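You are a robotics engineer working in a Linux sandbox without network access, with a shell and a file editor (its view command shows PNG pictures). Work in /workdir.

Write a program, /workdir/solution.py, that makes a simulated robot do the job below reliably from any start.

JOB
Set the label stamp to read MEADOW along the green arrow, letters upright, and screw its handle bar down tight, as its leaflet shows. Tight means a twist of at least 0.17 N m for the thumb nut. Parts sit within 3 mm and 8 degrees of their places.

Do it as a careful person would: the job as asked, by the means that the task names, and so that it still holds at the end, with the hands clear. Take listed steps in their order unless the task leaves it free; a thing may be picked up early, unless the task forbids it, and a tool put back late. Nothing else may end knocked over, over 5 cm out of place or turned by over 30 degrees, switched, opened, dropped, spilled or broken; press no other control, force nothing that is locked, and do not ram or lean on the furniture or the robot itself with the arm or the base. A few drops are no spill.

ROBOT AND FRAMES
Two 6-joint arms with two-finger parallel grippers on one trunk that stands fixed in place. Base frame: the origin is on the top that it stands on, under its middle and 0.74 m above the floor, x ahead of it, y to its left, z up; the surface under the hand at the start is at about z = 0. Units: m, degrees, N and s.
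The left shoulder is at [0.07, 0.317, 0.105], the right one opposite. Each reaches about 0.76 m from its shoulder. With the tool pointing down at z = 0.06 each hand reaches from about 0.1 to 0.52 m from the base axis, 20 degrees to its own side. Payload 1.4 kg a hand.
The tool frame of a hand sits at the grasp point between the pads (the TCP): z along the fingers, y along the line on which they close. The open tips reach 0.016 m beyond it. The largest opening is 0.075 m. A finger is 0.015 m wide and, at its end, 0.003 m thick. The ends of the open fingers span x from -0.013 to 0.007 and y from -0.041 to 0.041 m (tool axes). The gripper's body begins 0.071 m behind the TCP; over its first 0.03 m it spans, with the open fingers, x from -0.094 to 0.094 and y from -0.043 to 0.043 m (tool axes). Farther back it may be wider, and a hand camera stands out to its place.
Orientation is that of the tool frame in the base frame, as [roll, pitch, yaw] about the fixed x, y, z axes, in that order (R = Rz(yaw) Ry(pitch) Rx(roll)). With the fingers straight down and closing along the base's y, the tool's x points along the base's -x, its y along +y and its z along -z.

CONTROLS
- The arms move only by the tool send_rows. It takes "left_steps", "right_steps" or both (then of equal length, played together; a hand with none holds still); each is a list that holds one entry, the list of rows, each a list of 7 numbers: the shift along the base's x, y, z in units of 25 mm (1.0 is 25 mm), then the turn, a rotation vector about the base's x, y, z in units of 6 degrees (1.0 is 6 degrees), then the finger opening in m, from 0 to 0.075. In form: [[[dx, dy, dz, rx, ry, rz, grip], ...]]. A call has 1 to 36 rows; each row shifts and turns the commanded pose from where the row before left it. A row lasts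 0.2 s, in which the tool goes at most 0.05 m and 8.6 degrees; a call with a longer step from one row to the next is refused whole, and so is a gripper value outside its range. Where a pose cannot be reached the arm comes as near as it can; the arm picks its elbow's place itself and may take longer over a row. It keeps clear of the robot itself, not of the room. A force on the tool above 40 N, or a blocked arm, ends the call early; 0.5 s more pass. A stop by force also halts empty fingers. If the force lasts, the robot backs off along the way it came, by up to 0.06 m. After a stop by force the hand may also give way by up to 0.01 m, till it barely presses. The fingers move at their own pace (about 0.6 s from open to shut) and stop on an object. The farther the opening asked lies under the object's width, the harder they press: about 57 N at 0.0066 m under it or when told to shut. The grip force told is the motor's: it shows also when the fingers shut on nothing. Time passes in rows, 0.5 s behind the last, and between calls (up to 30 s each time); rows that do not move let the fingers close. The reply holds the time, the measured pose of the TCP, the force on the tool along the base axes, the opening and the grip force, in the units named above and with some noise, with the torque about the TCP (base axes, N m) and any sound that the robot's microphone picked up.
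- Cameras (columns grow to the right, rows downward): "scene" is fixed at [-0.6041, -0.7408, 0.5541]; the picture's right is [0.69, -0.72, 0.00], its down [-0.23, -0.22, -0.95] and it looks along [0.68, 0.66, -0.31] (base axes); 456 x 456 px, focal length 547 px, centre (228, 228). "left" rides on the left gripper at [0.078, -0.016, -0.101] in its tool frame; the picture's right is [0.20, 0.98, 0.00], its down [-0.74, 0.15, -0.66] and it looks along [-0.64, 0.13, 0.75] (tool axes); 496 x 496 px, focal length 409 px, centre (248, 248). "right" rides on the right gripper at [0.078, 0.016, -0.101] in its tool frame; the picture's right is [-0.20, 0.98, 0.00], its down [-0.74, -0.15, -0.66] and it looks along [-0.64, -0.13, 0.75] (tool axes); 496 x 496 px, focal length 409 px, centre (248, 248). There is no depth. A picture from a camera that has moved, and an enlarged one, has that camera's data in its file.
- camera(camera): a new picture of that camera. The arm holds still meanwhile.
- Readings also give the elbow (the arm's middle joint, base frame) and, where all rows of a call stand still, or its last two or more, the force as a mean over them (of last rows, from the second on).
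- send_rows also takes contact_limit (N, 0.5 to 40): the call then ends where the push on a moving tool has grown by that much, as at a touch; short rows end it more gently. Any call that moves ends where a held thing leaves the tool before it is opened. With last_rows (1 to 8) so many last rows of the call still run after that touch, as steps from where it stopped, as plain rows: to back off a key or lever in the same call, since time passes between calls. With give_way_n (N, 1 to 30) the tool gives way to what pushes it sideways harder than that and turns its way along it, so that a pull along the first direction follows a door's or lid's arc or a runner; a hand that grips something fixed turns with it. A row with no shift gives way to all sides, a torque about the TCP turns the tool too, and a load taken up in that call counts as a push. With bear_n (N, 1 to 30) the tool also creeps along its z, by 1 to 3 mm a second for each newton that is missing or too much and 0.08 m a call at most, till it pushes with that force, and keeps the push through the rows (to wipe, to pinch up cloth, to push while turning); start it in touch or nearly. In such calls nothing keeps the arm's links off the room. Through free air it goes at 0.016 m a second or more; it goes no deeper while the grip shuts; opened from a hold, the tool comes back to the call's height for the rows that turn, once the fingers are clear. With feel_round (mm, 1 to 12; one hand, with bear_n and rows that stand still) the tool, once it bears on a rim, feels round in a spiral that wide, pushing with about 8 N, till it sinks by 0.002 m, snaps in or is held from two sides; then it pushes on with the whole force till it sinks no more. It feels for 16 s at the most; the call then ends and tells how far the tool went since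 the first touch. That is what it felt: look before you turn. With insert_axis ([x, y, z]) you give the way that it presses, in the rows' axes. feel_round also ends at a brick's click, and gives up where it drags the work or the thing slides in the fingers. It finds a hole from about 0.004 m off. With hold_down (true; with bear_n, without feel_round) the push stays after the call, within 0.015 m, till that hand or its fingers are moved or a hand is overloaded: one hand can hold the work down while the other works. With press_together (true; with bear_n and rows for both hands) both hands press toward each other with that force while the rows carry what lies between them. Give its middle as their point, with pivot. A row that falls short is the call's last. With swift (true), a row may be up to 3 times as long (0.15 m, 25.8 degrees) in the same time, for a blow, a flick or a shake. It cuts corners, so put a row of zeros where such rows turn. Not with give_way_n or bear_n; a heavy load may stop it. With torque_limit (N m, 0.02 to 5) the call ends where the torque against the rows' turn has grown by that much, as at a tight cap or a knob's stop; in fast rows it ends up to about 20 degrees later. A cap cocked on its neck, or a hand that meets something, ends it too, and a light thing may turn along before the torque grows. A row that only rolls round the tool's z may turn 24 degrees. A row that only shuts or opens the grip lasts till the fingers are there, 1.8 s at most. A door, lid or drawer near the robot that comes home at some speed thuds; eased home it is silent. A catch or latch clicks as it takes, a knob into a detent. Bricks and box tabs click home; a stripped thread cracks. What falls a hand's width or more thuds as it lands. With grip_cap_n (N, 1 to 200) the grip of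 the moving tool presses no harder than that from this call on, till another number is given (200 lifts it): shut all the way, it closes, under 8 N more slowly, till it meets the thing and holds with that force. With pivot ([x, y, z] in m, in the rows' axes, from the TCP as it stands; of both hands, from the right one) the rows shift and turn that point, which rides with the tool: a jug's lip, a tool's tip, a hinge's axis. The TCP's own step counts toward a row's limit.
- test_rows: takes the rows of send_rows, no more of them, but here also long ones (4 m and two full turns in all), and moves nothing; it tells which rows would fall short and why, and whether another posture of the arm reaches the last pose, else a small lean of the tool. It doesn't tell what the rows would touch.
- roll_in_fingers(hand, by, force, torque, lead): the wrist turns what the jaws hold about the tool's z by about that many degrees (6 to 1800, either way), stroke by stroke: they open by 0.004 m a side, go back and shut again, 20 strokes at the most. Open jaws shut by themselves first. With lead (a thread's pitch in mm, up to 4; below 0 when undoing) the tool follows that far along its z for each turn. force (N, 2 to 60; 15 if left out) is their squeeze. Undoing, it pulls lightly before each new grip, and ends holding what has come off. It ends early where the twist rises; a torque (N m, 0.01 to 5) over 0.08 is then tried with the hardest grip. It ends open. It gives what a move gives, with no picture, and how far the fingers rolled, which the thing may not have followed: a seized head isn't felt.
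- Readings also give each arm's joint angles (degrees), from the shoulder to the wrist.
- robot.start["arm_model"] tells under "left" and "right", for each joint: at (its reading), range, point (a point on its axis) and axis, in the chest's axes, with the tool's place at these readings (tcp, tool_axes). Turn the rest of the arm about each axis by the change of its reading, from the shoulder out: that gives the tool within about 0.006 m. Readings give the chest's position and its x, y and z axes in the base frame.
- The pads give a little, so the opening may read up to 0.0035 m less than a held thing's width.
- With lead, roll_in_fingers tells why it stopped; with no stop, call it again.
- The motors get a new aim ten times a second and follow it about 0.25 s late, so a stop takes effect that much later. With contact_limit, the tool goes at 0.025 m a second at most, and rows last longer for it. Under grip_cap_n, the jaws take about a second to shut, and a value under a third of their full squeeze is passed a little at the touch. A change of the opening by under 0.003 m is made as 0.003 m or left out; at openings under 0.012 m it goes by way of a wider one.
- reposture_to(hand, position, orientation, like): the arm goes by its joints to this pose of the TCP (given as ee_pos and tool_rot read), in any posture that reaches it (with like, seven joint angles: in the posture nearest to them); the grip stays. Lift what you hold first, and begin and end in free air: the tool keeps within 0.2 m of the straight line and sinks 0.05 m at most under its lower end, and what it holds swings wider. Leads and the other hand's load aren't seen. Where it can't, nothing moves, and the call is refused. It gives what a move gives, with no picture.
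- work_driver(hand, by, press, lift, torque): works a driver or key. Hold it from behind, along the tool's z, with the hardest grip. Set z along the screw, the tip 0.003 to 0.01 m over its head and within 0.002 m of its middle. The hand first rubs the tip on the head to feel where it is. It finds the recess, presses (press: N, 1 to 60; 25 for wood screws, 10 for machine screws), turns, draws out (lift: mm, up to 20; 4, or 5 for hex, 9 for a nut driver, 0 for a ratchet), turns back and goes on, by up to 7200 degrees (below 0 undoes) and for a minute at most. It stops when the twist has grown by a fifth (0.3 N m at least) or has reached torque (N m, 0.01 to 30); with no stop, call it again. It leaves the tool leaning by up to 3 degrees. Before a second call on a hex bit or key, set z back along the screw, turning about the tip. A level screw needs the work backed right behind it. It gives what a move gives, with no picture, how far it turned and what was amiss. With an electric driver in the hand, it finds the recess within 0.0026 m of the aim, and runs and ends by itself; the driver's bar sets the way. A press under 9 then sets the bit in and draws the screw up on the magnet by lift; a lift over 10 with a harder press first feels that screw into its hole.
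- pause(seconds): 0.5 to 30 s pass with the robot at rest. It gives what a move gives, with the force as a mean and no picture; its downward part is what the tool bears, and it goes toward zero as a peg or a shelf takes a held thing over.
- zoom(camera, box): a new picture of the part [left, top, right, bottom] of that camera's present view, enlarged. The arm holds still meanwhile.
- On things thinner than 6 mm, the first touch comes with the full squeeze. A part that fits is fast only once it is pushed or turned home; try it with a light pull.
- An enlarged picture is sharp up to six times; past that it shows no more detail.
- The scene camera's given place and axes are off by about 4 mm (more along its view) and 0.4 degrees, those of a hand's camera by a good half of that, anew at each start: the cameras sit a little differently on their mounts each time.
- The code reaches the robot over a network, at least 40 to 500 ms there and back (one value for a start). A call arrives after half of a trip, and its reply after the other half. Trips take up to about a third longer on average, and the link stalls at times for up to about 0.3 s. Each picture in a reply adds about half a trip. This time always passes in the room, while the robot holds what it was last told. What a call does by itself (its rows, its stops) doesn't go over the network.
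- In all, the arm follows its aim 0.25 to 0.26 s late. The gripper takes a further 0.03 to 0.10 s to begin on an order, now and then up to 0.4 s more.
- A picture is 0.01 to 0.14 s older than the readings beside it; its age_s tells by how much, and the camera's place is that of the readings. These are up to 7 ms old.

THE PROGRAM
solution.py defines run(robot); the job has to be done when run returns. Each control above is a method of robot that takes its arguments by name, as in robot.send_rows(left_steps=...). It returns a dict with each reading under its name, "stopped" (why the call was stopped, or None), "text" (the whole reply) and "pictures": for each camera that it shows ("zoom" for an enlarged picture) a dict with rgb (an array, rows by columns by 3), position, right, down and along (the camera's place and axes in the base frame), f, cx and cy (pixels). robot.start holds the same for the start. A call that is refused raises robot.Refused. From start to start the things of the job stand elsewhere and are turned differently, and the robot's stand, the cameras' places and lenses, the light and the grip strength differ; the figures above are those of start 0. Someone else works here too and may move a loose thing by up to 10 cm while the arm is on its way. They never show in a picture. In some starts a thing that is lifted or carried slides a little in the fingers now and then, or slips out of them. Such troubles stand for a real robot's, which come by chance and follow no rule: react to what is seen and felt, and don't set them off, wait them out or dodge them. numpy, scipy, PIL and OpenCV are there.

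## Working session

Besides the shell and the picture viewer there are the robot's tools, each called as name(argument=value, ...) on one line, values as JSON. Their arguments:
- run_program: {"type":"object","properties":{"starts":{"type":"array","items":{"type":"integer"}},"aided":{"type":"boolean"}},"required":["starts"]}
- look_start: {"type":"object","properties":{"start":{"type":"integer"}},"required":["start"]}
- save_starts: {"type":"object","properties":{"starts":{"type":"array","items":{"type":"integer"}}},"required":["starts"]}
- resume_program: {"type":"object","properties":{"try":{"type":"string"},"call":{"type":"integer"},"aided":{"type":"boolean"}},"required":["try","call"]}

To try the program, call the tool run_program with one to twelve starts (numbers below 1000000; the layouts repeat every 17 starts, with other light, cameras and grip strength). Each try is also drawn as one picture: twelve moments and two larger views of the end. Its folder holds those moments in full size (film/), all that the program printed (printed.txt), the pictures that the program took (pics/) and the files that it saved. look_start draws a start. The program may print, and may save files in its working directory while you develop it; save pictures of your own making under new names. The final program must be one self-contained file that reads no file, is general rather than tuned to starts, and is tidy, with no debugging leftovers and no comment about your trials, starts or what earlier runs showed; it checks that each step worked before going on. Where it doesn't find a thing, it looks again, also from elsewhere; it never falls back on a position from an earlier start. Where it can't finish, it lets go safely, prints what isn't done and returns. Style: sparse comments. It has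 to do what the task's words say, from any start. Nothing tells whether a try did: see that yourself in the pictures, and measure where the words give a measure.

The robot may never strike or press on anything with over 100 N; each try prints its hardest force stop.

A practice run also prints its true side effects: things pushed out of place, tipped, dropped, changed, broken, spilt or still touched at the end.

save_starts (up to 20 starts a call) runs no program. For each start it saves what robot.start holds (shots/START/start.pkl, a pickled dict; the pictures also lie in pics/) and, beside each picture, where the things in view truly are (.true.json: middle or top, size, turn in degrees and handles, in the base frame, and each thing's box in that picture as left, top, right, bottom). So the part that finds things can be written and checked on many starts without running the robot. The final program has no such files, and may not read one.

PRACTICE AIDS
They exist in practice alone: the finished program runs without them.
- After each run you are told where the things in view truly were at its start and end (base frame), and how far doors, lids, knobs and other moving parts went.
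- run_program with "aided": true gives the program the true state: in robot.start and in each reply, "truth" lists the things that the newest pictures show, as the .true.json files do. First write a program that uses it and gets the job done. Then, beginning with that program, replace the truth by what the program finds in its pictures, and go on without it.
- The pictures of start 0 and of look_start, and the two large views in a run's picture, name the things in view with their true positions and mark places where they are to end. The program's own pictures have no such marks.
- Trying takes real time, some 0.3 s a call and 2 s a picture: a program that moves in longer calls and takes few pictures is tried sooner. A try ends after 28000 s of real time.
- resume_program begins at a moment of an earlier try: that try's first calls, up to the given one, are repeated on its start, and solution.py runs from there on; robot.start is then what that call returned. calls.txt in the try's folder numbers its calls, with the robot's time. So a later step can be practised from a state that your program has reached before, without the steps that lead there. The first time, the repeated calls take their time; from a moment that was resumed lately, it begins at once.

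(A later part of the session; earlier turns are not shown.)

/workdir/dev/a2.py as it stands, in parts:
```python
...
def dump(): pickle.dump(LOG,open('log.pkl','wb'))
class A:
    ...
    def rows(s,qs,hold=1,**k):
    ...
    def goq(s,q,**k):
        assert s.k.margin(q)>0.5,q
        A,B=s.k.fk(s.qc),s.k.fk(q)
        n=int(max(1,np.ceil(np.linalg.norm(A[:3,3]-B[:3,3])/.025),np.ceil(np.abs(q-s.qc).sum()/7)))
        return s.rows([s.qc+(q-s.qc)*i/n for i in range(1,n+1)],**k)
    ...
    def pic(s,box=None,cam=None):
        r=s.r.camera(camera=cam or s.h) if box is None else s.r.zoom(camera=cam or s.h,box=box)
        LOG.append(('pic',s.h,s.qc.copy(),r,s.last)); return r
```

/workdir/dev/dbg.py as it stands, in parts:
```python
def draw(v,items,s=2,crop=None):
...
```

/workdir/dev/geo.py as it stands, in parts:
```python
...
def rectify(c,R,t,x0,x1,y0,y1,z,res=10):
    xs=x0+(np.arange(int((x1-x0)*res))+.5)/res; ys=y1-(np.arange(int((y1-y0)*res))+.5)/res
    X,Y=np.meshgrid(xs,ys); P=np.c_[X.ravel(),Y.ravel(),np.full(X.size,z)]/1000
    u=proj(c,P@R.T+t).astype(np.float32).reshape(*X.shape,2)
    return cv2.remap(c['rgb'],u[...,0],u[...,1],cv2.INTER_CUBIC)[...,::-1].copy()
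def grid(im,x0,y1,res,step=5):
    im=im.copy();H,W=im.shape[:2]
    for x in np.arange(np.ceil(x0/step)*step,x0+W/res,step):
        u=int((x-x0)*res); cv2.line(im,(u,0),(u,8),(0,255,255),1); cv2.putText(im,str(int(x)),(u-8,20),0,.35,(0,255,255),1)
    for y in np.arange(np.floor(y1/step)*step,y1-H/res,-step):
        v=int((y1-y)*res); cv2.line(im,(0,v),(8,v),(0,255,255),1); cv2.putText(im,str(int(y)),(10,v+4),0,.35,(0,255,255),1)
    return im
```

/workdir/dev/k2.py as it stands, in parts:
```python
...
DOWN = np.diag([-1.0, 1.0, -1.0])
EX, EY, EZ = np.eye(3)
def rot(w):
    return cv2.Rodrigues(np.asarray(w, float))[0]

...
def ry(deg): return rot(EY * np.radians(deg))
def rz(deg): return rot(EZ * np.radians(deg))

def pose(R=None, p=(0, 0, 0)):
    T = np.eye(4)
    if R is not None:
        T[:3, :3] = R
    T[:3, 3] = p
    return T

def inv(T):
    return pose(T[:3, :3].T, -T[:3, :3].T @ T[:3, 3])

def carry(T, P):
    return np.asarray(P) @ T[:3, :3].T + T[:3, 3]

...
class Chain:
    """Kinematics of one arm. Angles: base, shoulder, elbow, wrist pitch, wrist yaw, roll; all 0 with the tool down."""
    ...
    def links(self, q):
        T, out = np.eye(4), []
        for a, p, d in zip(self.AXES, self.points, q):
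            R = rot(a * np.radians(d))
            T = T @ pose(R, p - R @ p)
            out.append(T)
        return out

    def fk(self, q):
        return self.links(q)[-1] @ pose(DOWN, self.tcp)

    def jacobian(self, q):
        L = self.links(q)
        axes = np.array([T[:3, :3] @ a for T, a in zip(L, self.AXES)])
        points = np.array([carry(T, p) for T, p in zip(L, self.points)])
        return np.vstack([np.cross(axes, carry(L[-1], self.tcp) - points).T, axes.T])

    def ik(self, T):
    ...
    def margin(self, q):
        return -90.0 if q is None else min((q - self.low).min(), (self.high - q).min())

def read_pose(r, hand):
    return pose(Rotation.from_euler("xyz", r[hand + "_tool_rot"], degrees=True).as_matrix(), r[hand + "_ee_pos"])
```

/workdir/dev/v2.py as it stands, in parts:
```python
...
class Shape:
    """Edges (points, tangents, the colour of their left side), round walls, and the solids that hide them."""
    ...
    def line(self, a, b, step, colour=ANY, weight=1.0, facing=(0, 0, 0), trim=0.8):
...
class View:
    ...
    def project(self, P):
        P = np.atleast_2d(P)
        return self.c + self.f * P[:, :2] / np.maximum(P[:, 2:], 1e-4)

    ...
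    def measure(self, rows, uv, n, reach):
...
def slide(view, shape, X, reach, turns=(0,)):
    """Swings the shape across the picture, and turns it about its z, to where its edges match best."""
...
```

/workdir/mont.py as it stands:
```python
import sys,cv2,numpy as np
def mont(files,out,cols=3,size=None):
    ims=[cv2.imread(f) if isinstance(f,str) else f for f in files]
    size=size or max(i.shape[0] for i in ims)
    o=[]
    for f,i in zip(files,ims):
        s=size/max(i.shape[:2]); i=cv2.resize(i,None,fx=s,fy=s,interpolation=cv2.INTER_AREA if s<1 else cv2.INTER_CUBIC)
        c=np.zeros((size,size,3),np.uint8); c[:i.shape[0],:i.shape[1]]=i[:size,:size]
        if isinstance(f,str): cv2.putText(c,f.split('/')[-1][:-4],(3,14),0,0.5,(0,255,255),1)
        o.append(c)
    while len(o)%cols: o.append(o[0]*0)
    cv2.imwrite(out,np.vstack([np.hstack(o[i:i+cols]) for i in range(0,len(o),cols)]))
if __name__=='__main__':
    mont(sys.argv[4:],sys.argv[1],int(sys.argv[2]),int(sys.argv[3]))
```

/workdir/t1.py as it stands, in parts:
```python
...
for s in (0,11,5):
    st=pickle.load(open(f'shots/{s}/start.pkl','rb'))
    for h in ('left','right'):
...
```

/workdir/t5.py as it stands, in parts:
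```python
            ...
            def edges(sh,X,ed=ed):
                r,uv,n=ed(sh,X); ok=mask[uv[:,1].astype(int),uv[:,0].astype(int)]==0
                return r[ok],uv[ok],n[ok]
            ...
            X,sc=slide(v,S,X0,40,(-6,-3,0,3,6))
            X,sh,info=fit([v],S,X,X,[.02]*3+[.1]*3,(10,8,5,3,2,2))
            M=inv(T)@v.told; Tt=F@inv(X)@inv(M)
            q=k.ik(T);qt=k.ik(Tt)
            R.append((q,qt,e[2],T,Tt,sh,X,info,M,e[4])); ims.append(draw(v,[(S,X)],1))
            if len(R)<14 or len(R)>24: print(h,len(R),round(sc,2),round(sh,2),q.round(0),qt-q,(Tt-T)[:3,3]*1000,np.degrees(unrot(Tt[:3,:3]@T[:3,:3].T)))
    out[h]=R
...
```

```bash
cd /workdir; python3 - <<'E'
s=open('t5.py').read()
s=s.replace("X,sh,info=fit([v],S,X,X,[.02]*3+[.1]*3,(10,8,5,3,2,2))","""X,sh,info=fit([v],S,X,X,[.02]*3+[.1]*3,(10,8,5,3,2,2))
            X,sh,info=max([(X,sh,info)]+[fit([v],S,X@pose(p=[d,0,0]),X@pose(p=[d,0,0]),[.02]*3+[.1]*3,(8,5,3,2,2)) for d in(-.022,.022)],key=lambda a:a[1])""")
s=s.replace("if len(R)<14 or len(R)>24: print","if 0: print")
open('t5.py','w').write(s)
E
python3 t5.py
cat > t6.py <<'E'
exec(open('t4.py').read().split("if __name__")[0])
st=pickle.load(open('shots/2/start.pkl','rb'))
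L=pickle.load(open('runs/006_start2/log.pkl','rb'))
out=pickle.load(open('err2.pkl','rb'))
F0=pose(rz(-90),[.352,-.04,.028])
for h in('right','left'):
    k=Chain(st,h); R=out[h]
    # play state
    S=[];z=None
    for e in L:
        if e[1]!=h: continue
        if e[0]!='pic':
            q=k.ik(read_pose(e[3],h)); z=q.copy() if z is None else np.clip(z,q-.2,q+.2)
        else: S.append((z-q)/.2)
    def grav(q):
        Ls=k.links(q); J=k.jacobian(q); p=carry(Ls[-1],k.points[4]-[0,0,.06]); ax=J[3:].T
        pts=np.array([carry(T,a) for T,a in zip(Ls,k.points)])
        return np.cross(ax,p-pts)[:,2]*-10
    def res(x,use,full=False):
        r=[]
        for (q,qt,qc,T,Tt,sh,X,info,M,_),s in zip(R,S):
            dq=x[:6]+use[0]*x[15:21]*s+use[1]*x[21:27]*grav(q)
            C=k.fk(q+dq)@M@pose(rot(np.radians(x[9:12])),x[6:9]/1000)
            F=F0@pose(rz(x[14]),[x[12]/1000,x[13]/1000,0])
            # error of the tool as seen from the picture
            d=gap(C@inv(M),F@inv(X)@inv(M)); r.append(np.r_[d[:3]*1000,np.degrees(d[3:])])
        r=np.array(r)
        if full: return r
        return np.r_[(r*[1,1,1,2,2,4]).ravel()*3,x[:6]/2,x[6:9]/2,x[9:12]/.25,x[12:15]/.5,x[15:21]/.5,x[21:27]/.5]
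    for use in([0,0],[1,0],[1,1]):
        x=least_squares(res,np.zeros(27),args=(use,),loss='soft_l1').x; r=res(x,use,True)
        print(h,use,'off',x[:6],'mount',x[6:12],'F',x[12:15],'play',x[15:21],'sag',x[21:27]); print('   rms',r.std(0),'max',np.abs(r).max(0))
    print(np.c_[r,[a[5] for a in R]][25:])
E
python3 t6.py
```

```text
right [0, 0] off [-0.73  1.01  0.19  1.92 -0.56 -0.82] mount [ 3.25  4.25 -6.39  0.27 -0.36 -0.52] F [ 0.55 -7.84 -0.61] play [0. 0. 0. 0. 0. 0.] sag [0. 0. 0. 0. 0. 0.]
   rms [0.73 0.74 0.82 0.32 0.35 0.21] max [2.22 1.98 2.78 0.95 1.24 0.61]
right [1, 0] off [-1.01  1.39 -0.63  2.25 -0.71 -1.45] mount [ 2.87  4.1  -4.95  0.26 -0.28 -0.39] F [ 0.47 -4.26 -1.57] play [0.18 0.07 0.02 0.05 0.06 0.13] sag [0. 0. 0. 0. 0. 0.]
   rms [0.64 0.6  0.82 0.31 0.38 0.15] max [2.7  1.88 2.64 1.06 1.29 0.64]
right [1, 1] off [-1.36  3.59 -5.16  2.89 -0.64 -1.24] mount [ 2.72  3.35 -4.19  0.33 -0.3  -0.43] F [ 0.06 -0.2  -1.69] play [0.18 0.06 0.03 0.03 0.06 0.13] sag [-0.   -0.37  1.15  0.08 -0.27  0.  ]
   rms [0.63 0.58 0.78 0.28 0.36 0.14] max [2.41 1.76 2.76 0.94 1.16 0.64]
[[ 0.4  -0.72  0.54 -0.48 -0.08 -0.06  0.96]
 [-0.54  0.62  0.58 -0.04  0.17 -0.    0.9 ]
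 [ 0.19  0.08  0.66  0.08 -0.39 -0.05  0.9 ]
 [-2.33 -0.45 -1.42 -0.16  0.64  0.14  0.91]
 [-0.26  0.38  0.04  0.25 -0.   -0.    0.93]
 [-0.23 -1.11 -2.33 -0.73  0.68 -0.04  0.94]
 [-0.45 -0.16 -2.76 -0.43  1.15  0.26  0.92]
 [ 2.41  1.76  0.48  0.94 -0.34  0.26  0.91]
 [ 0.75 -0.96 -0.1  -0.1  -0.2   0.09  0.94]
 [-0.5  -0.12 -1.63  0.05  1.16  0.1   0.88]
 [-0.13  1.71 -1.6   0.65  0.73  0.64  0.88]
 [-0.57  0.58  0.02 -0.22  0.07  0.04  0.91]
 [ 0.04 -0.02 -0.77 -0.14  0.1   0.22  0.93]
 [ 0.61 -0.55  0.48 -0.39 -0.26 -0.1   0.93]
 [-0.42 -0.31  0.07 -0.11  0.11 -0.02  0.9 ]
 [-1.27  1.31 -1.44  0.19  1.03  0.34  0.85]]
left [0, 0] off [0.25 0.1  0.18 0.75 0.99 0.66] mount [-1.36 -0.94  2.83  0.1   0.12  0.14] F [-0.28 -0.21 -0.13] play [0. 0. 0. 0. 0. 0.] sag [0. 0. 0. 0. 0. 0.]
   rms [0.73 0.82 0.65 0.26 0.3  0.17] max [2.27 2.77 1.82 1.02 1.37 0.54]
left [1, 0] off [0.24 0.33 0.5  0.32 1.03 0.64] mount [-0.89  0.82  0.3   0.02  0.17  0.18] F [ 0.08  0.1  -0.2 ] play [ 0.16  0.02 -0.    0.03  0.11  0.06] sag [0. 0. 0. 0. 0. 0.]
   rms [0.51 0.58 0.6  0.2  0.31 0.09] max [1.77 2.45 2.03 0.74 1.54 0.33]
left [1, 1] off [ 0.25 -1.31 -0.1   0.17  1.01  0.5 ] mount [-0.97  1.09  0.01 -0.01  0.2   0.21] F [-0.22 -0.13 -0.33] play [ 0.16  0.04 -0.    0.01  0.13  0.06] sag [ 0.    0.35  0.34  0.1  -0.34  0.  ]
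   rms [0.49 0.56 0.47 0.2  0.31 0.1 ] max [1.72 2.21 1.57 0.85 1.53 0.37]
[[ 0.32 -1.1  -0.59 -0.4  -0.06 -0.02  0.94]
 [ 0.04 -0.7  -0.07 -0.26 -0.08  0.01  0.94]
 [ 0.2   0.33  0.1  -0.02 -0.05  0.1   0.96]
 [ 0.09 -2.21 -1.   -0.85 -0.12 -0.37  0.93]
 [-1.6  -0.29 -0.5  -0.21  0.6   0.07  0.97]
 [-0.33  0.5  -0.13  0.4   0.06 -0.01  0.97]
 [-0.24  0.    0.58  0.16  0.24  0.01  0.96]
 [-0.09 -1.69 -1.5  -0.17  0.07 -0.03  0.93]
 [-1.16 -0.42 -0.18 -0.26  0.49  0.02  0.97]
 [-0.35 -0.55 -0.41  0.05  0.82 -0.05  0.98]
 [ 0.04  0.53  0.97  0.18 -0.04  0.2   0.95]
 [-1.72 -0.59  0.11  0.12  0.6   0.03  0.97]
 [ 0.07 -0.16 -0.18 -0.04  0.13  0.12  0.97]
 [ 0.58  0.06  0.72  0.36 -0.34 -0.02  0.98]
 [ 0.2   0.71  0.09 -0.04  0.2  -0.15  0.96]
 [-0.97 -0.36 -1.57 -0.35  1.53 -0.34  0.96]]
```

```bash
cd /workdir; cat > t6.py <<'E'
exec(open('t4.py').read().split("if __name__")[0])
st=pickle.load(open('shots/2/start.pkl','rb'))
L=pickle.load(open('runs/006_start2/log.pkl','rb'))
out=pickle.load(open('err2.pkl','rb'))
F0=pose(rz(-90),[.352,-.04,.028])
for h in('right','left'):
    k=Chain(st,h); R=out[h]
    S=[];z=None
    for e in L:
        if e[1]!=h: continue
        if e[0]!='pic':
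            q=k.ik(read_pose(e[3],h)); z=q.copy() if z is None else np.clip(z,q-.2,q+.2)
        else: S.append((z-q)/.2)
    def grav(q):
        Ls=k.links(q); J=k.jacobian(q); p=carry(Ls[-1],k.points[4]-[0,0,.06]); ax=J[3:].T
        pts=np.array([carry(T,a) for T,a in zip(Ls,k.points)])
        return np.cross(ax,p-pts)[:,2]*-10
    G=[grav(a[0]) for a in R]
    def res(x,use,full=False):
        r=[];w=[]
        for (q,qt,qc,T,Tt,sh,X,info,M,_),s,g in zip(R,S,G):
            if use[2]: s=np.where(np.abs(g)>.05,np.sign(g),s)
            dq=x[:6]+use[0]*x[15:21]*s+use[1]*x[21:27]*g
            C=k.fk(q+dq)@M@pose(rot(np.radians(x[9:12])),x[6:9]/1000)
            F=F0@pose(rz(x[14]),[x[12]/1000,x[13]/1000,0])
            d=gap(X,inv(C)@F); r.append(np.r_[d[:3]*1000,np.degrees(d[3:])])
            cov=np.linalg.inv(info)*2+np.diag([.2e-3]*3+[1e-3]*3)**2
            w.append(np.linalg.solve(np.linalg.cholesky(cov),d))
        r=np.array(r)
        if full: return r,np.array(w)
        return np.r_[np.ravel(w),x[:6]/2,x[6:9]/2,x[9:12]/.25,x[12:15]/.5,x[15:21]/.5,x[21:27]/.5]
    for use in([0,0,0],[1,0,0],[1,0,1],[1,1,0],[1,1,1]):
        x=least_squares(res,np.zeros(27),args=(use,),loss='soft_l1').x; r,w=res(x,use,True)
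        print(h,use,'off',x[:6],'mount',x[6:12],'F',x[12:15],'play',x[15:21],'sag',x[21:27]); print('   rms',r.std(0),'max',np.abs(r).max(0),w.std())
    print(np.c_[r,[a[5] for a in R],[np.degrees(np.sqrt(np.diag(np.linalg.inv(a[7]))))[3:] for a in R]][[0,1,2,3]+list(range(25,41))])
E
python3 t6.py
```

```text
right [0, 0, 0] off [-0.3   0.28  1.4   1.58 -0.95 -0.34] mount [ 1.83  3.88 -7.27  0.05 -0.19 -0.22] F [  2.45 -10.74   0.19] play [0. 0. 0. 0. 0. 0.] sag [0. 0. 0. 0. 0. 0.]
   rms [0.61 0.8  0.69 0.47 0.29 0.2 ] max [1.82 3.18 2.15 1.63 0.82 0.5 ] 2.0657122331718996
right [1, 0, 0] off [-0.15  0.4   0.87  1.83 -1.03 -1.04] mount [ 1.24  3.64 -5.58  0.12 -0.1  -0.13] F [ 0.64 -9.72 -0.41] play [0.18 0.07 0.01 0.07 0.09 0.11] sag [0. 0. 0. 0. 0. 0.]
   rms [0.27 0.49 0.63 0.48 0.3  0.14] max [0.9  1.73 2.02 1.6  0.9  0.56] 1.2529700034687166
right [1, 0, 1] off [-0.29  0.39  0.41  2.14 -0.95 -0.57] mount [ 1.53  2.63 -3.98  0.11 -0.11 -0.17] F [ 0.95 -9.22 -0.05] play [0.16 0.02 0.03 0.16 0.07 0.11] sag [0. 0. 0. 0. 0. 0.]
   rms [0.4  0.44 0.74 0.46 0.31 0.14] max [1.18 1.43 2.16 1.62 0.92 0.54] 1.4007632743841383
right [1, 1, 0] off [-1.15  2.64 -5.38  3.09 -0.79 -0.84] mount [ 1.41  2.25 -3.08  0.34 -0.18 -0.21] F [ 0.28 -0.63 -1.21] play [0.19 0.05 0.01 0.04 0.08 0.11] sag [-0.   -0.19  1.23  0.44 -0.01  0.  ]
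   rms [0.37 0.32 0.55 0.4  0.32 0.14] max [1.21 0.89 1.53 1.4  1.06 0.59] 1.089203860472213
right [1, 1, 1] off [-1.19  2.97 -6.58  3.58 -0.75 -0.62] mount [ 1.54  0.93 -1.44  0.26 -0.18 -0.24] F [ 0.17 -0.37 -1.  ] play [ 0.18  0.11 -0.12  0.08  0.11  0.11] sag [ 0.   -0.28  1.51  0.27 -0.33  0.  ]
   rms [0.43 0.28 0.62 0.4  0.32 0.14] max [1.69 0.81 1.73 1.43 1.02 0.58] 1.205012211947162
[[-0.19 -0.35 -0.35 -0.11  0.18 -0.04  0.95  0.34  0.19  0.06]
 [ 0.17 -0.13  0.02 -0.05  0.14 -0.02  0.95  0.36  0.21  0.06]
 [-0.08  0.26  0.22 -0.02  0.2   0.03  0.95  0.35  0.2   0.06]
 [-0.46 -0.09  0.32  0.16  0.17  0.03  0.95  0.35  0.2   0.06]
 [ 0.19 -0.01 -0.7  -0.32  0.15  0.08  0.96  0.38  0.23  0.08]
 [ 0.09 -0.24 -1.25  0.19 -0.01 -0.05  0.9   0.21  0.2   0.06]
 [-0.19  0.29 -0.35  0.13  0.19  0.03  0.9   0.3   0.22  0.06]
 [-0.55 -0.19  0.23  0.65 -0.09 -0.28  0.91  0.38  0.22  0.11]
 [-0.35  0.13  0.07  0.46  0.27 -0.    0.93  0.35  0.24  0.06]
 [ 0.06  0.13  1.53 -1.05  0.25  0.12  0.94  0.39  0.35  0.2 ]
 [ 0.75 -0.81  1.73 -1.43 -0.27 -0.04  0.92  0.4   0.33  0.17]
 [-1.21 -0.15 -0.54 -0.39 -1.01 -0.3   0.91  0.33  0.25  0.12]
 [-0.04  0.06 -0.14  0.1   0.13 -0.03  0.94  0.19  0.24  0.05]
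 [ 0.22 -0.42  0.48 -0.74 -0.89 -0.34  0.88  0.3   0.2   0.13]
 [-0.33 -0.01  0.42 -0.62 -1.02 -0.58  0.88  0.32  0.22  0.15]
 [ 0.13 -0.39 -0.76  0.07 -0.02 -0.09  0.91  0.26  0.2   0.06]
 [ 0.41 -0.06  0.43  0.15 -0.1  -0.2   0.93  0.25  0.21  0.06]
 [-0.45  0.09 -0.57 -0.25  0.37  0.14  0.93  0.31  0.19  0.08]
 [-0.    0.27 -0.33  0.06  0.07 -0.03  0.9   0.21  0.16  0.05]
 [-1.69 -0.2   1.72 -0.82 -0.71 -0.31  0.85  0.31  0.22  0.1 ]]
left [0, 0, 0] off [ 0.24 -0.04  0.44  0.78  1.08  1.04] mount [-1.23 -0.71  2.63  0.09  0.15  0.13] F [-1.1  -0.85  0.25] play [0. 0. 0. 0. 0. 0.] sag [0. 0. 0. 0. 0. 0.]
   rms [0.67 0.82 0.61 0.29 0.24 0.17] max [1.41 2.4  1.59 1.41 0.76 0.37] 2.190617251397363
left [1, 0, 0] off [0.28 0.53 0.27 0.66 1.06 0.8 ] mount [-0.8   0.6  -0.37 -0.15  0.09  0.12] F [-1.   -0.61  0.  ] play [ 0.16  0.05 -0.01  0.    0.12  0.11] sag [0. 0. 0. 0. 0. 0.]
   rms [0.27 0.33 0.5  0.37 0.14 0.06] max [0.58 0.82 1.43 1.93 0.57 0.17] 0.9815345290619641
left [1, 0, 1] off [0.27 0.35 0.35 0.69 1.01 0.87] mount [-0.98  0.31  0.35 -0.14  0.12  0.13] F [-1.02 -0.66  0.06] play [ 0.17  0.02  0.02 -0.04  0.09  0.12] sag [0. 0. 0. 0. 0. 0.]
   rms [0.37 0.39 0.57 0.38 0.18 0.06] max [0.93 1.15 1.81 1.88 0.59 0.17] 1.2196541823081608
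left [1, 1, 0] off [ 0.27 -0.4  -0.02  0.44  1.09  0.88] mount [-0.66  0.46 -0.13 -0.14  0.1   0.1 ] F [-1.23 -0.74  0.08] play [ 0.16  0.06 -0.01 -0.01  0.13  0.12] sag [-0.    0.16  0.23  0.35 -0.03  0.  ]
   rms [0.28 0.28 0.45 0.37 0.15 0.06] max [0.66 0.83 1.57 1.83 0.65 0.17] 0.9290796789455682
left [1, 1, 1] off [ 0.22  0.56 -0.75  0.61  1.06  1.07] mount [-0.86  0.55  0.15 -0.14  0.12  0.12] F [-0.3  -0.3   0.23] play [ 0.17  0.03 -0.04 -0.07  0.1   0.13] sag [-0.   -0.02  0.4   0.19 -0.51  0.  ]
   rms [0.34 0.37 0.56 0.37 0.18 0.07] max [0.98 1.18 2.   1.69 0.67 0.18] 1.180107166546658
[[ 0.66  0.15  0.07  0.04 -0.18 -0.07  0.98  0.35  0.19  0.06]
 [ 0.79 -0.41  0.39 -0.1  -0.18 -0.08  0.97  0.34  0.19  0.06]
 [ 0.25 -0.21 -0.02  0.09 -0.15 -0.05  0.98  0.34  0.19  0.06]
 [ 0.1   0.38 -0.08  0.12 -0.13 -0.03  0.97  0.32  0.2   0.07]
 [-0.05 -0.3   0.48 -0.04  0.37  0.07  0.94  0.27  0.19  0.12]
 [ 0.02 -0.46 -0.02 -0.07  0.23  0.08  0.94  0.24  0.17  0.12]
 [ 0.06 -0.4  -0.06 -0.06 -0.08 -0.04  0.96  0.24  0.25  0.22]
 [-0.05  0.74  1.51 -0.09  0.67  0.13  0.93  0.39  0.33  0.11]
 [ 0.16 -0.11  0.16  0.93  0.21 -0.    0.97  0.32  0.19  0.07]
 [-0.16  0.29  0.61 -0.17 -0.07  0.03  0.97  0.33  0.22  0.08]
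 [-0.18 -0.04 -0.28  0.34  0.15 -0.04  0.96  0.3   0.22  0.07]
 [ 0.14 -0.04  2.    0.08  0.2   0.11  0.93  0.26  0.22  0.1 ]
 [ 0.11 -0.08 -0.    0.83  0.16  0.02  0.97  0.3   0.19  0.06]
 [-0.64  0.86  1.16  1.08  0.18  0.05  0.98  0.4   0.18  0.08]
 [-0.    0.1  -0.28  0.09  0.18 -0.18  0.95  0.28  0.23  0.06]
 [-0.14 -0.11  0.85  0.87  0.14 -0.01  0.97  0.39  0.24  0.09]
 [-0.52 -0.41  0.55 -0.02  0.09 -0.03  0.97  0.28  0.21  0.15]
 [ 0.01 -0.01 -0.24 -0.12 -0.28 -0.14  0.98  0.42  0.36  0.12]
 [ 0.06  0.35 -0.18  0.29  0.1   0.08  0.96  0.29  0.14  0.06]
 [-0.01  0.22  0.23  1.69 -0.01  0.03  0.96  0.58  0.36  0.13]]
```

```bash
cd /workdir; cat > dev/e4.py <<'E'
def run(robot):
    c=robot.start['pictures']['scene']; v=View(c)
    a=A(robot,'right'); b=A(robot,'left')
    b.goq(np.array([45,10,-5,-10,0,0.]))
    p=np.array([0.33,-0.40,0.13]); d=p-c['position']; d/=np.linalg.norm(d)
    side=np.cross(d,EZ); side/=np.linalg.norm(side); dn=np.cross(d,side); dn*=-np.sign(dn[2])
    def shot():
        for P,hw in((a.T[:3,3]-a.T[:3,2]*0.06,95),(a.T[:3,3]-a.T[:3,2]*0.015,45)):
            x,y=v.project(carry(inv(v.told),P))[0]; x=np.clip(x,hw,456-hw);y=np.clip(y,hw,456-hw)
            a.pic([int(x)-hw,int(y)-hw,int(x)+hw,int(y)+hw],'scene')
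    for x in (-side,-d):
        R=np.array([x,np.cross(dn,x),dn]).T
        q=a.k.ik(pose(R,p)); print(q,a.k.margin(q))
        if a.k.margin(q)<1: continue
        a.goq(q)
        for g in(0.075,0.024):
            a.g=g;a.rows([],hold=5); shot()
    for m,sg in((a,-1),(b,1)):
        m.goq(m.k.ik(pose(rz(sg*40)@ry(8)@DOWN,[0.25,sg*0.42,0.09])))
        for g in(0.075,0.06,0.045,0.03,0.02,0.01,0.0):
            m.g=g;r=m.rows([],hold=5); m.pic(); print(r[m.h+'_grip_width'])
    dump()
E
cat dev/k2.py dev/v2.py dev/a2.py dev/e4.py > solution.py
```

```text
(no output)
```

run_program(starts=[15])

```text
start 15: the program ran to its end; ended at 36 s after 33 calls; force stops 0; side effects: none; picture: runs/007_start15/film.png
truly, at the start (base frame, m): letter block middle [0.352, 0.276, 0.017], turned -43.0 degrees; letter block middle [0.523, 0.238, 0.017], turned 61.0 degrees; letter block middle [0.226, 0.281, 0.017], turned 55.0 degrees; letter block middle [0.534, 0.163, 0.017], turned -33.0 degrees; letter block middle [0.446, 0.027, 0.017], turned 133.0 degrees; letter block middle [0.304, -0.178, 0.017], turned -169.0 degrees; handle bar middle [0.305, -0.344, 0.032], turned 11.0 degrees; thumb nut middle [0.435, -0.185, 0.007], turned 21.0 degrees; thumb nut middle [0.406, -0.471, 0.007], turned -26.0 degrees; letter holder middle [0.337, 0.155, 0.009], turned -90.0 degrees; stamp frame middle [0.352, -0.09, 0.044], turned -90.0 degrees; stamp leaflet middle [0.64, -0.082, 0.133], turned -91.0 degrees; toy lantern middle [0.242, -0.661, 0.049], turned -90.0 degrees; plant feed carton middle [0.392, 0.715, 0.01], turned -82.0 degrees; coir tablet middle [0.317, 0.72, 0.01], turned -90.0 degrees
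truly, at the end (base frame, m): letter block middle [0.523, 0.238, 0.017], turned 61.0 degrees; letter block middle [0.226, 0.281, 0.017], turned 55.0 degrees; letter block middle [0.534, 0.163, 0.017], turned -33.0 degrees; letter block middle [0.446, 0.027, 0.017], turned 133.0 degrees; letter block middle [0.304, -0.178, 0.017], turned -169.0 degrees; handle bar middle [0.305, -0.344, 0.032], turned 11.0 degrees; thumb nut middle [0.435, -0.185, 0.007], turned 21.0 degrees; thumb nut middle [0.406, -0.471, 0.007], turned -26.0 degrees; toy lantern middle [0.242, -0.661, 0.049], turned -90.0 degrees; toadstool stem middle [0.242, -0.703, 0.033], turned -90.0 degrees; letter holder middle [0.337, 0.155, 0.009], turned -90.0 degrees; toadstool cap middle [0.332, -0.69, 0.01], turned -90.0 degrees; charcoal carton middle [0.237, 0.715, 0.01], turned -96.0 degrees; coir tablet middle [0.317, 0.72, 0.01], turned -90.0 degrees; peg holder middle [0.242, -0.745, 0.01], turned -90.0 degrees; plant feed carton middle [0.392, 0.715, 0.01], turned -82.0 degrees
[-12.08003169  24.51905408 -11.69521933   2.30413251 -22.82960103
 -34.86796336] -4.3041325133903925
[ -2.81087842  22.84158267  -4.44952455   0.23459774 -20.13190642
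  45.59943189] -2.2345977374166672
0.075
0.06
0.0451
0.0299
0.0201
0.01
0.0
0.075
0.06
0.0451
0.0299
0.0201
0.01
0.0
```

```bash
cd /workdir; sed -i 's/p=np.array(\[0.33,-0.40,0.13\])/p=np.array([0.28,-0.36,0.10])/; s/for m,sg in((a,-1),(b,1)):/for m,sg in():/' dev/e4.py; cat dev/k2.py dev/v2.py dev/a2.py dev/e4.py > solution.py; python3 mont.py m1.png 7 220 $(ls runs/007_start15/pics/*_right.png | tail -n 7) $(ls runs/007_start15/pics/*_left.png | tail -n 7)
```

```text
(no output)
```

run_program(starts=[13], aided=true)

```text
start 13: the program ran to its end; ended at 26 s after 17 calls; force stops 0; side effects: none; picture: runs/008_start13/film.png
truly, at the start (base frame, m): letter block middle [0.436, 0.177, 0.017], turned 23.0 degrees; letter block middle [0.528, 0.117, 0.017], turned 20.0 degrees; letter block middle [0.421, -0.113, 0.017], turned -14.0 degrees; letter block middle [0.275, 0.034, 0.017], turned -44.0 degrees; letter block middle [0.27, -0.013, 0.017], turned -109.0 degrees; handle bar middle [0.189, -0.49, 0.032], turned 45.0 degrees; thumb nut middle [0.204, -0.011, 0.007], turned -175.0 degrees; thumb nut middle [0.199, -0.351, 0.007], turned -93.0 degrees; letter holder middle [0.337, 0.155, 0.009], turned -90.0 degrees; stamp frame middle [0.352, -0.09, 0.044], turned -90.0 degrees; stamp leaflet middle [0.631, -0.149, 0.133], turned -86.0 degrees; toy lantern middle [0.242, -0.661, 0.049], turned -90.0 degrees; toadstool cap middle [0.332, -0.69, 0.01], turned -90.0 degrees; plant feed carton middle [0.392, 0.715, 0.01], turned -82.0 degrees; toadstool stem middle [0.242, -0.703, 0.033], turned -90.0 degrees
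truly, at the end (base frame, m): letter block middle [0.436, 0.177, 0.017], turned 23.0 degrees; letter block middle [0.528, 0.117, 0.017], turned 20.0 degrees; letter block middle [0.421, -0.113, 0.017], turned -14.0 degrees; letter block middle [0.275, 0.034, 0.017], turned -44.0 degrees; letter block middle [0.27, -0.013, 0.017], turned -109.0 degrees; handle bar middle [0.189, -0.49, 0.032], turned 45.0 degrees; thumb nut middle [0.204, -0.011, 0.007], turned -175.0 degrees; thumb nut middle [0.199, -0.351, 0.007], turned -93.0 degrees; coir tablet middle [0.317, 0.72, 0.01], turned -90.0 degrees; stamp frame middle [0.352, -0.09, 0.044], turned -90.0 degrees; plant feed carton middle [0.392, 0.715, 0.01], turned -82.0 degrees; moss tin middle [0.157, 0.715, 0.01], turned -70.0 degrees; toy lantern middle [0.242, -0.661, 0.049], turned -90.0 degrees; toadstool cap middle [0.332, -0.69, 0.01], turned -90.0 degrees; toadstool stem middle [0.242, -0.703, 0.033], turned -90.0 degrees; letter holder middle [0.337, 0.155, 0.009], turned -90.0 degrees
[ -7.65139672   2.82311192  18.67446631 -18.00038044 -14.11348524
 -14.07001012] 16.00038044157555
[  4.23106173  -1.90064159  26.04723092 -17.77466819 -13.08740672
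  63.74892497] 15.774668189787846
```

View /workdir/m1.png

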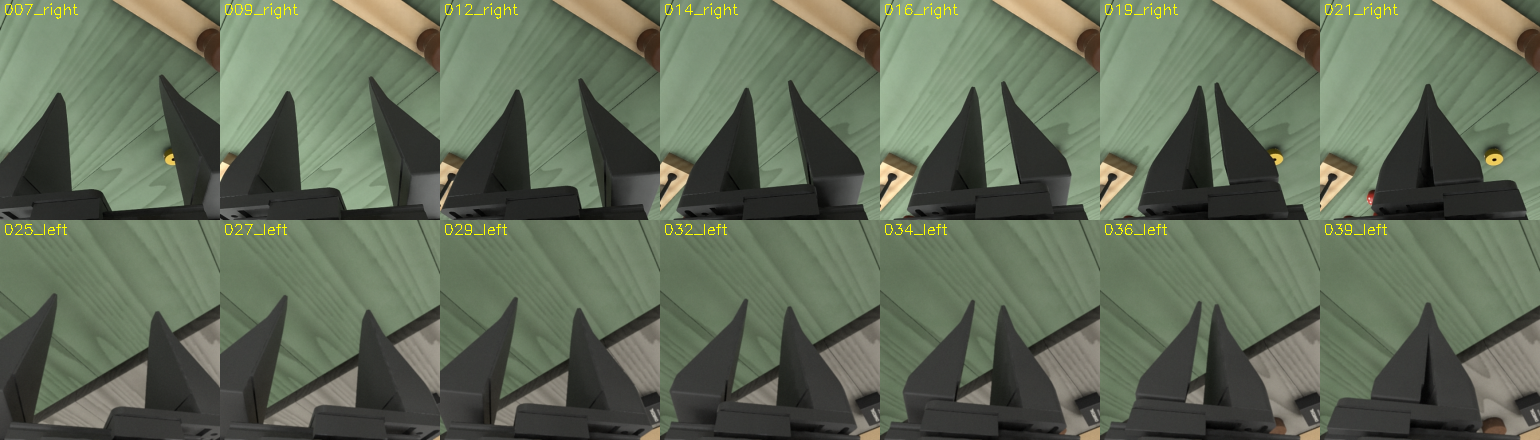

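```bash
cd /workdir; cat > t7.py <<'E'
exec(open('t4.py').read().split("if __name__")[0])
from dev.geo import rectify,grid
L=pickle.load(open('runs/008_start13/log.pkl','rb'))
P=[e for e in L if e[0]=='pic']
ims=[];im2=[]
for i,e in enumerate(P):
    T=read_pose(e[4],'right'); c=e[3]['pictures']['zoom']
    ax=T[:3,0] if i<4 else T[:3,1]
    R=np.array([ax,-T[:3,2],np.cross(ax,-T[:3,2])]).T
    if i%2==0 and i!=2: ims.append(grid(rectify(c,R,T[:3,3],-130,130,-40,220,0,2.1),-130,220,2.1,20))
    if i in(1,5,7): im2.append(grid(rectify(c,R,T[:3,3],-65,65,-35,95,0,4.2),-65,95,4.2,10))
cv2.imwrite('m1.png',np.clip(np.vstack([np.hstack(ims),np.hstack(im2)])*1.5,0,255))
E
python3 t7.py
```

```text
[ WARN:0@0.349] global loadsave.cpp:1063 imwrite_ Unsupported depth image for selected encoder is fallbacked to CV_8U.
```

View /workdir/m1.png

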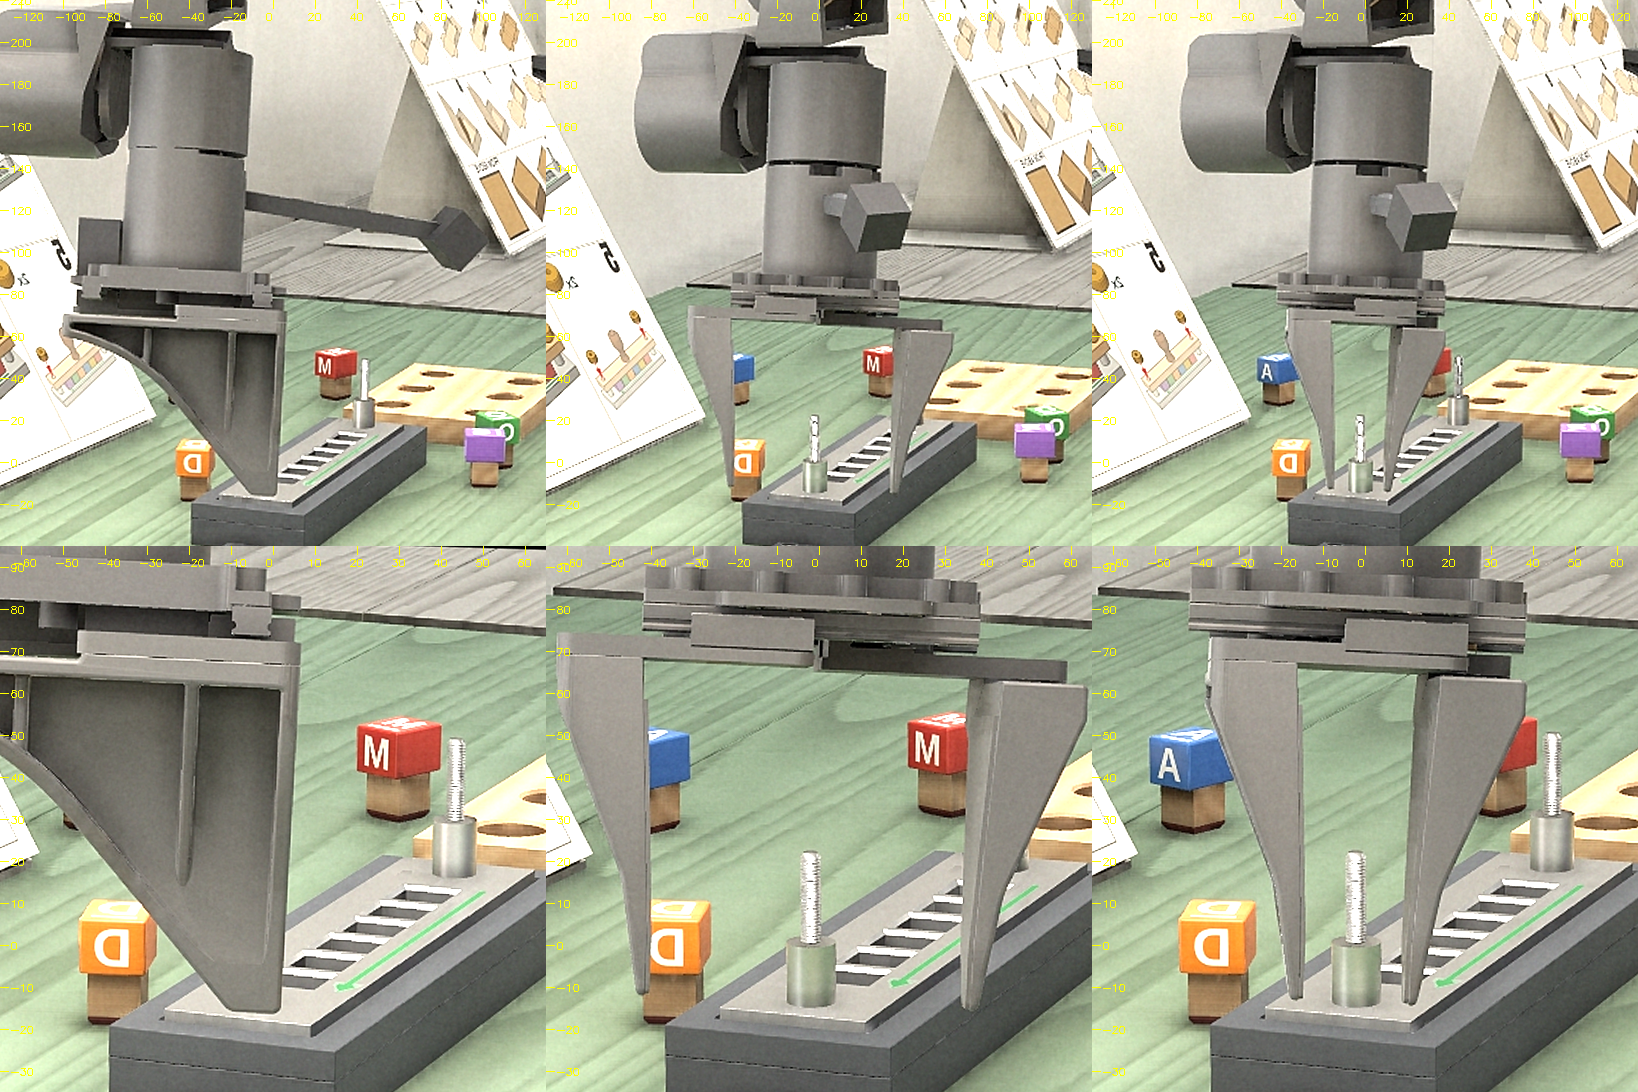

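```bash
cd /workdir; cat > t8.py <<'E'
exec(open('t4.py').read().split("if __name__")[0])
def finger_shape(d,w=75):
    s=Shape()
    for sg in(-1,1):
        y=sg*w/2
        zs=[15,0,-10,-20,-40]; ts=[d['t0'],d['t1'],d['t2'],d['t3'],d['t4']]
        for i in range(4): s.line((d['xf'],y+sg*ts[i],zs[i]),(d['xf'],y+sg*ts[i+1],zs[i+1]),1.5,trim=.3)
        s.line((d['b0'],y,13),(d['b1'],y,-20),1.5)
        s.line((d['xf']-1,y+sg*.6,d['zt']),(d['xf']-1,y+sg*2,d['zt']),.3,weight=2,trim=0)
    return s
D={'xf':7,'t0':2.8,'t1':4.8,'t2':6.8,'t3':10,'t4':17,'b0':-7.5,'b1':-35,'zt':16}
S=finger_shape(D)
items=[]
for s in range(17):
    st=pickle.load(open(f'shots/{s}/start.pkl','rb'))
    for h in('left','right'):
        v=View(st['pictures'][h]); X0=inv(v.told)@read_pose(st,h)
        X,sc=slide(v,S,X0,14)
        items.append([[v],X,X0])
Ms={h:np.mean([inv(i[2]) for i in items[k::2]],0) for k,h in enumerate(('left','right'))}; print(np.round(Ms['left'],4).tolist(),np.round(Ms['right'],4).tolist())
fit0=fit
def fit(V,s,X,prior,sig,reaches):
    X0=[i[2] for i in items if i[0] is V][0]
    return fit0(V,s,X,X0,[.004]*3+[.002]*3,reaches)
def ref(D,free):
    for it in range(5):
        S=finger_shape(D)
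        for I in items: I[1],sh,_=fit(I[0],S,I[1],0,0,(6,4,3,2))
        sh={k:finger_shape({**D,k:D[k]+.01}) for k in free}
        H=np.eye(len(free))*1e-2;g=np.zeros(len(free))
        for V,X,X0 in items:
            v=V[0]; rows,uv,n=v.edges(S,X); e,w=v.measure(rows,uv,n,6 if it<2 else 3); P=carry(X,rows[:,:3])
            d=np.c_[n,-(n*P[:,:2]).sum(1)/P[:,2]]*(v.f/P[:,2:])@X[:3,:3]
            cols=[]
            for k in free:
                r2=sh[k].rows; j=((r2[None,:,:3]-rows[:,None,:3])**2).sum(2).argmin(1); dp=(r2[j,:3]-rows[:,:3])/.01; dp[np.linalg.norm(dp,axis=1)>.004]=0; cols.append((dp*d).sum(1))
            A=np.c_[d,np.cross(rows[:,:3],d),np.array(cols).T]; W=w*rows[:,9]/(1+(e/1.5)**2)
            h=(A.T*W)@A;b=A.T@(W*e); Pm=np.diag(1/np.array([.002]*3+[.002]*3)**2)*4; b[:6]-=Pm@gap(X0,X)
            K=np.linalg.solve(h[:6,:6]+Pm,np.c_[h[:6,6:],b[:6]]); H+=h[6:,6:]-h[6:,:6]@K[:,:-1]; g+=b[6:]-h[6:,:6]@K[:,-1]
        for k,a in zip(free,np.linalg.solve(H,g)): D[k]+=a
        print({k:round(float(D[k]),2) for k in D})
    return D
D=ref(D,list(D)); S=finger_shape(D)
G=[]
for I in items:
    I[1],sh,_=fit(I[0],S,I[1],0,0,(4,3,2)); g=gap(I[2],I[1]); G.append(np.r_[g[:3]*1000,np.degrees(g[3:]),sh])
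G=np.array(G); print(G.mean(0),G.std(0),G.min(0),G.max(0)); print(G[[4,5,22,23,30,31]])
mont([draw(I[0][0],[(S,I[1])])[250:850,150:850] for I in items[:4]],'m1.png',2,700)
E
python3 t8.py
```

```text
[[0.2033, -0.7387, -0.6426, 0.0783], [0.9791, 0.1533, 0.1336, -0.0161], [-0.0002, -0.6563, 0.7545, -0.1003], [0.0, 0.0, 0.0, 1.0]] [[-0.2025, -0.7386, -0.643, 0.0783], [0.9793, -0.1529, -0.1328, 0.0162], [-0.0002, -0.6566, 0.7542, -0.1001], [0.0, 0.0, 0.0, 1.0]]
{'xf': 7.05, 't0': 2.28, 't1': 4.97, 't2': 6.59, 't3': 10.28, 't4': 18.71, 'b0': -7.69, 'b1': -32.18, 'zt': 15.93}
{'xf': 7.22, 't0': 2.11, 't1': 4.88, 't2': 6.46, 't3': 10.22, 't4': 18.72, 'b0': -7.96, 'b1': -32.24, 'zt': 15.85}
{'xf': 7.27, 't0': 2.06, 't1': 4.85, 't2': 6.42, 't3': 10.2, 't4': 18.7, 'b0': -8.06, 'b1': -32.2, 'zt': 15.87}
{'xf': 7.29, 't0': 2.05, 't1': 4.84, 't2': 6.41, 't3': 10.19, 't4': 18.69, 'b0': -8.09, 'b1': -32.17, 'zt': 15.87}
{'xf': 7.29, 't0': 2.04, 't1': 4.84, 't2': 6.41, 't3': 10.18, 't4': 18.69, 'b0': -8.1, 'b1': -32.16, 'zt': 15.87}
[-0.04  0.02 -0.49 -0.01 -0.01  0.    0.96] [1.85 1.58 2.09 0.08 0.04 0.05 0.07] [-4.22 -3.79 -4.06 -0.17 -0.09 -0.09  0.57] [3.82 3.72 4.04 0.14 0.06 0.11 0.99]
[[-0.3  -0.75 -0.59  0.1   0.03 -0.05  0.99]
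 [-1.87 -0.95  3.27  0.04  0.04 -0.04  0.96]
 [ 3.82  1.69 -3.55 -0.09 -0.02  0.04  0.94]
 [-1.18  0.86 -1.82 -0.04 -0.02  0.01  0.99]
 [ 0.28 -2.12 -0.53  0.12  0.   -0.06  0.95]
 [-0.71 -0.21 -1.02 -0.1  -0.02  0.04  0.99]]
```

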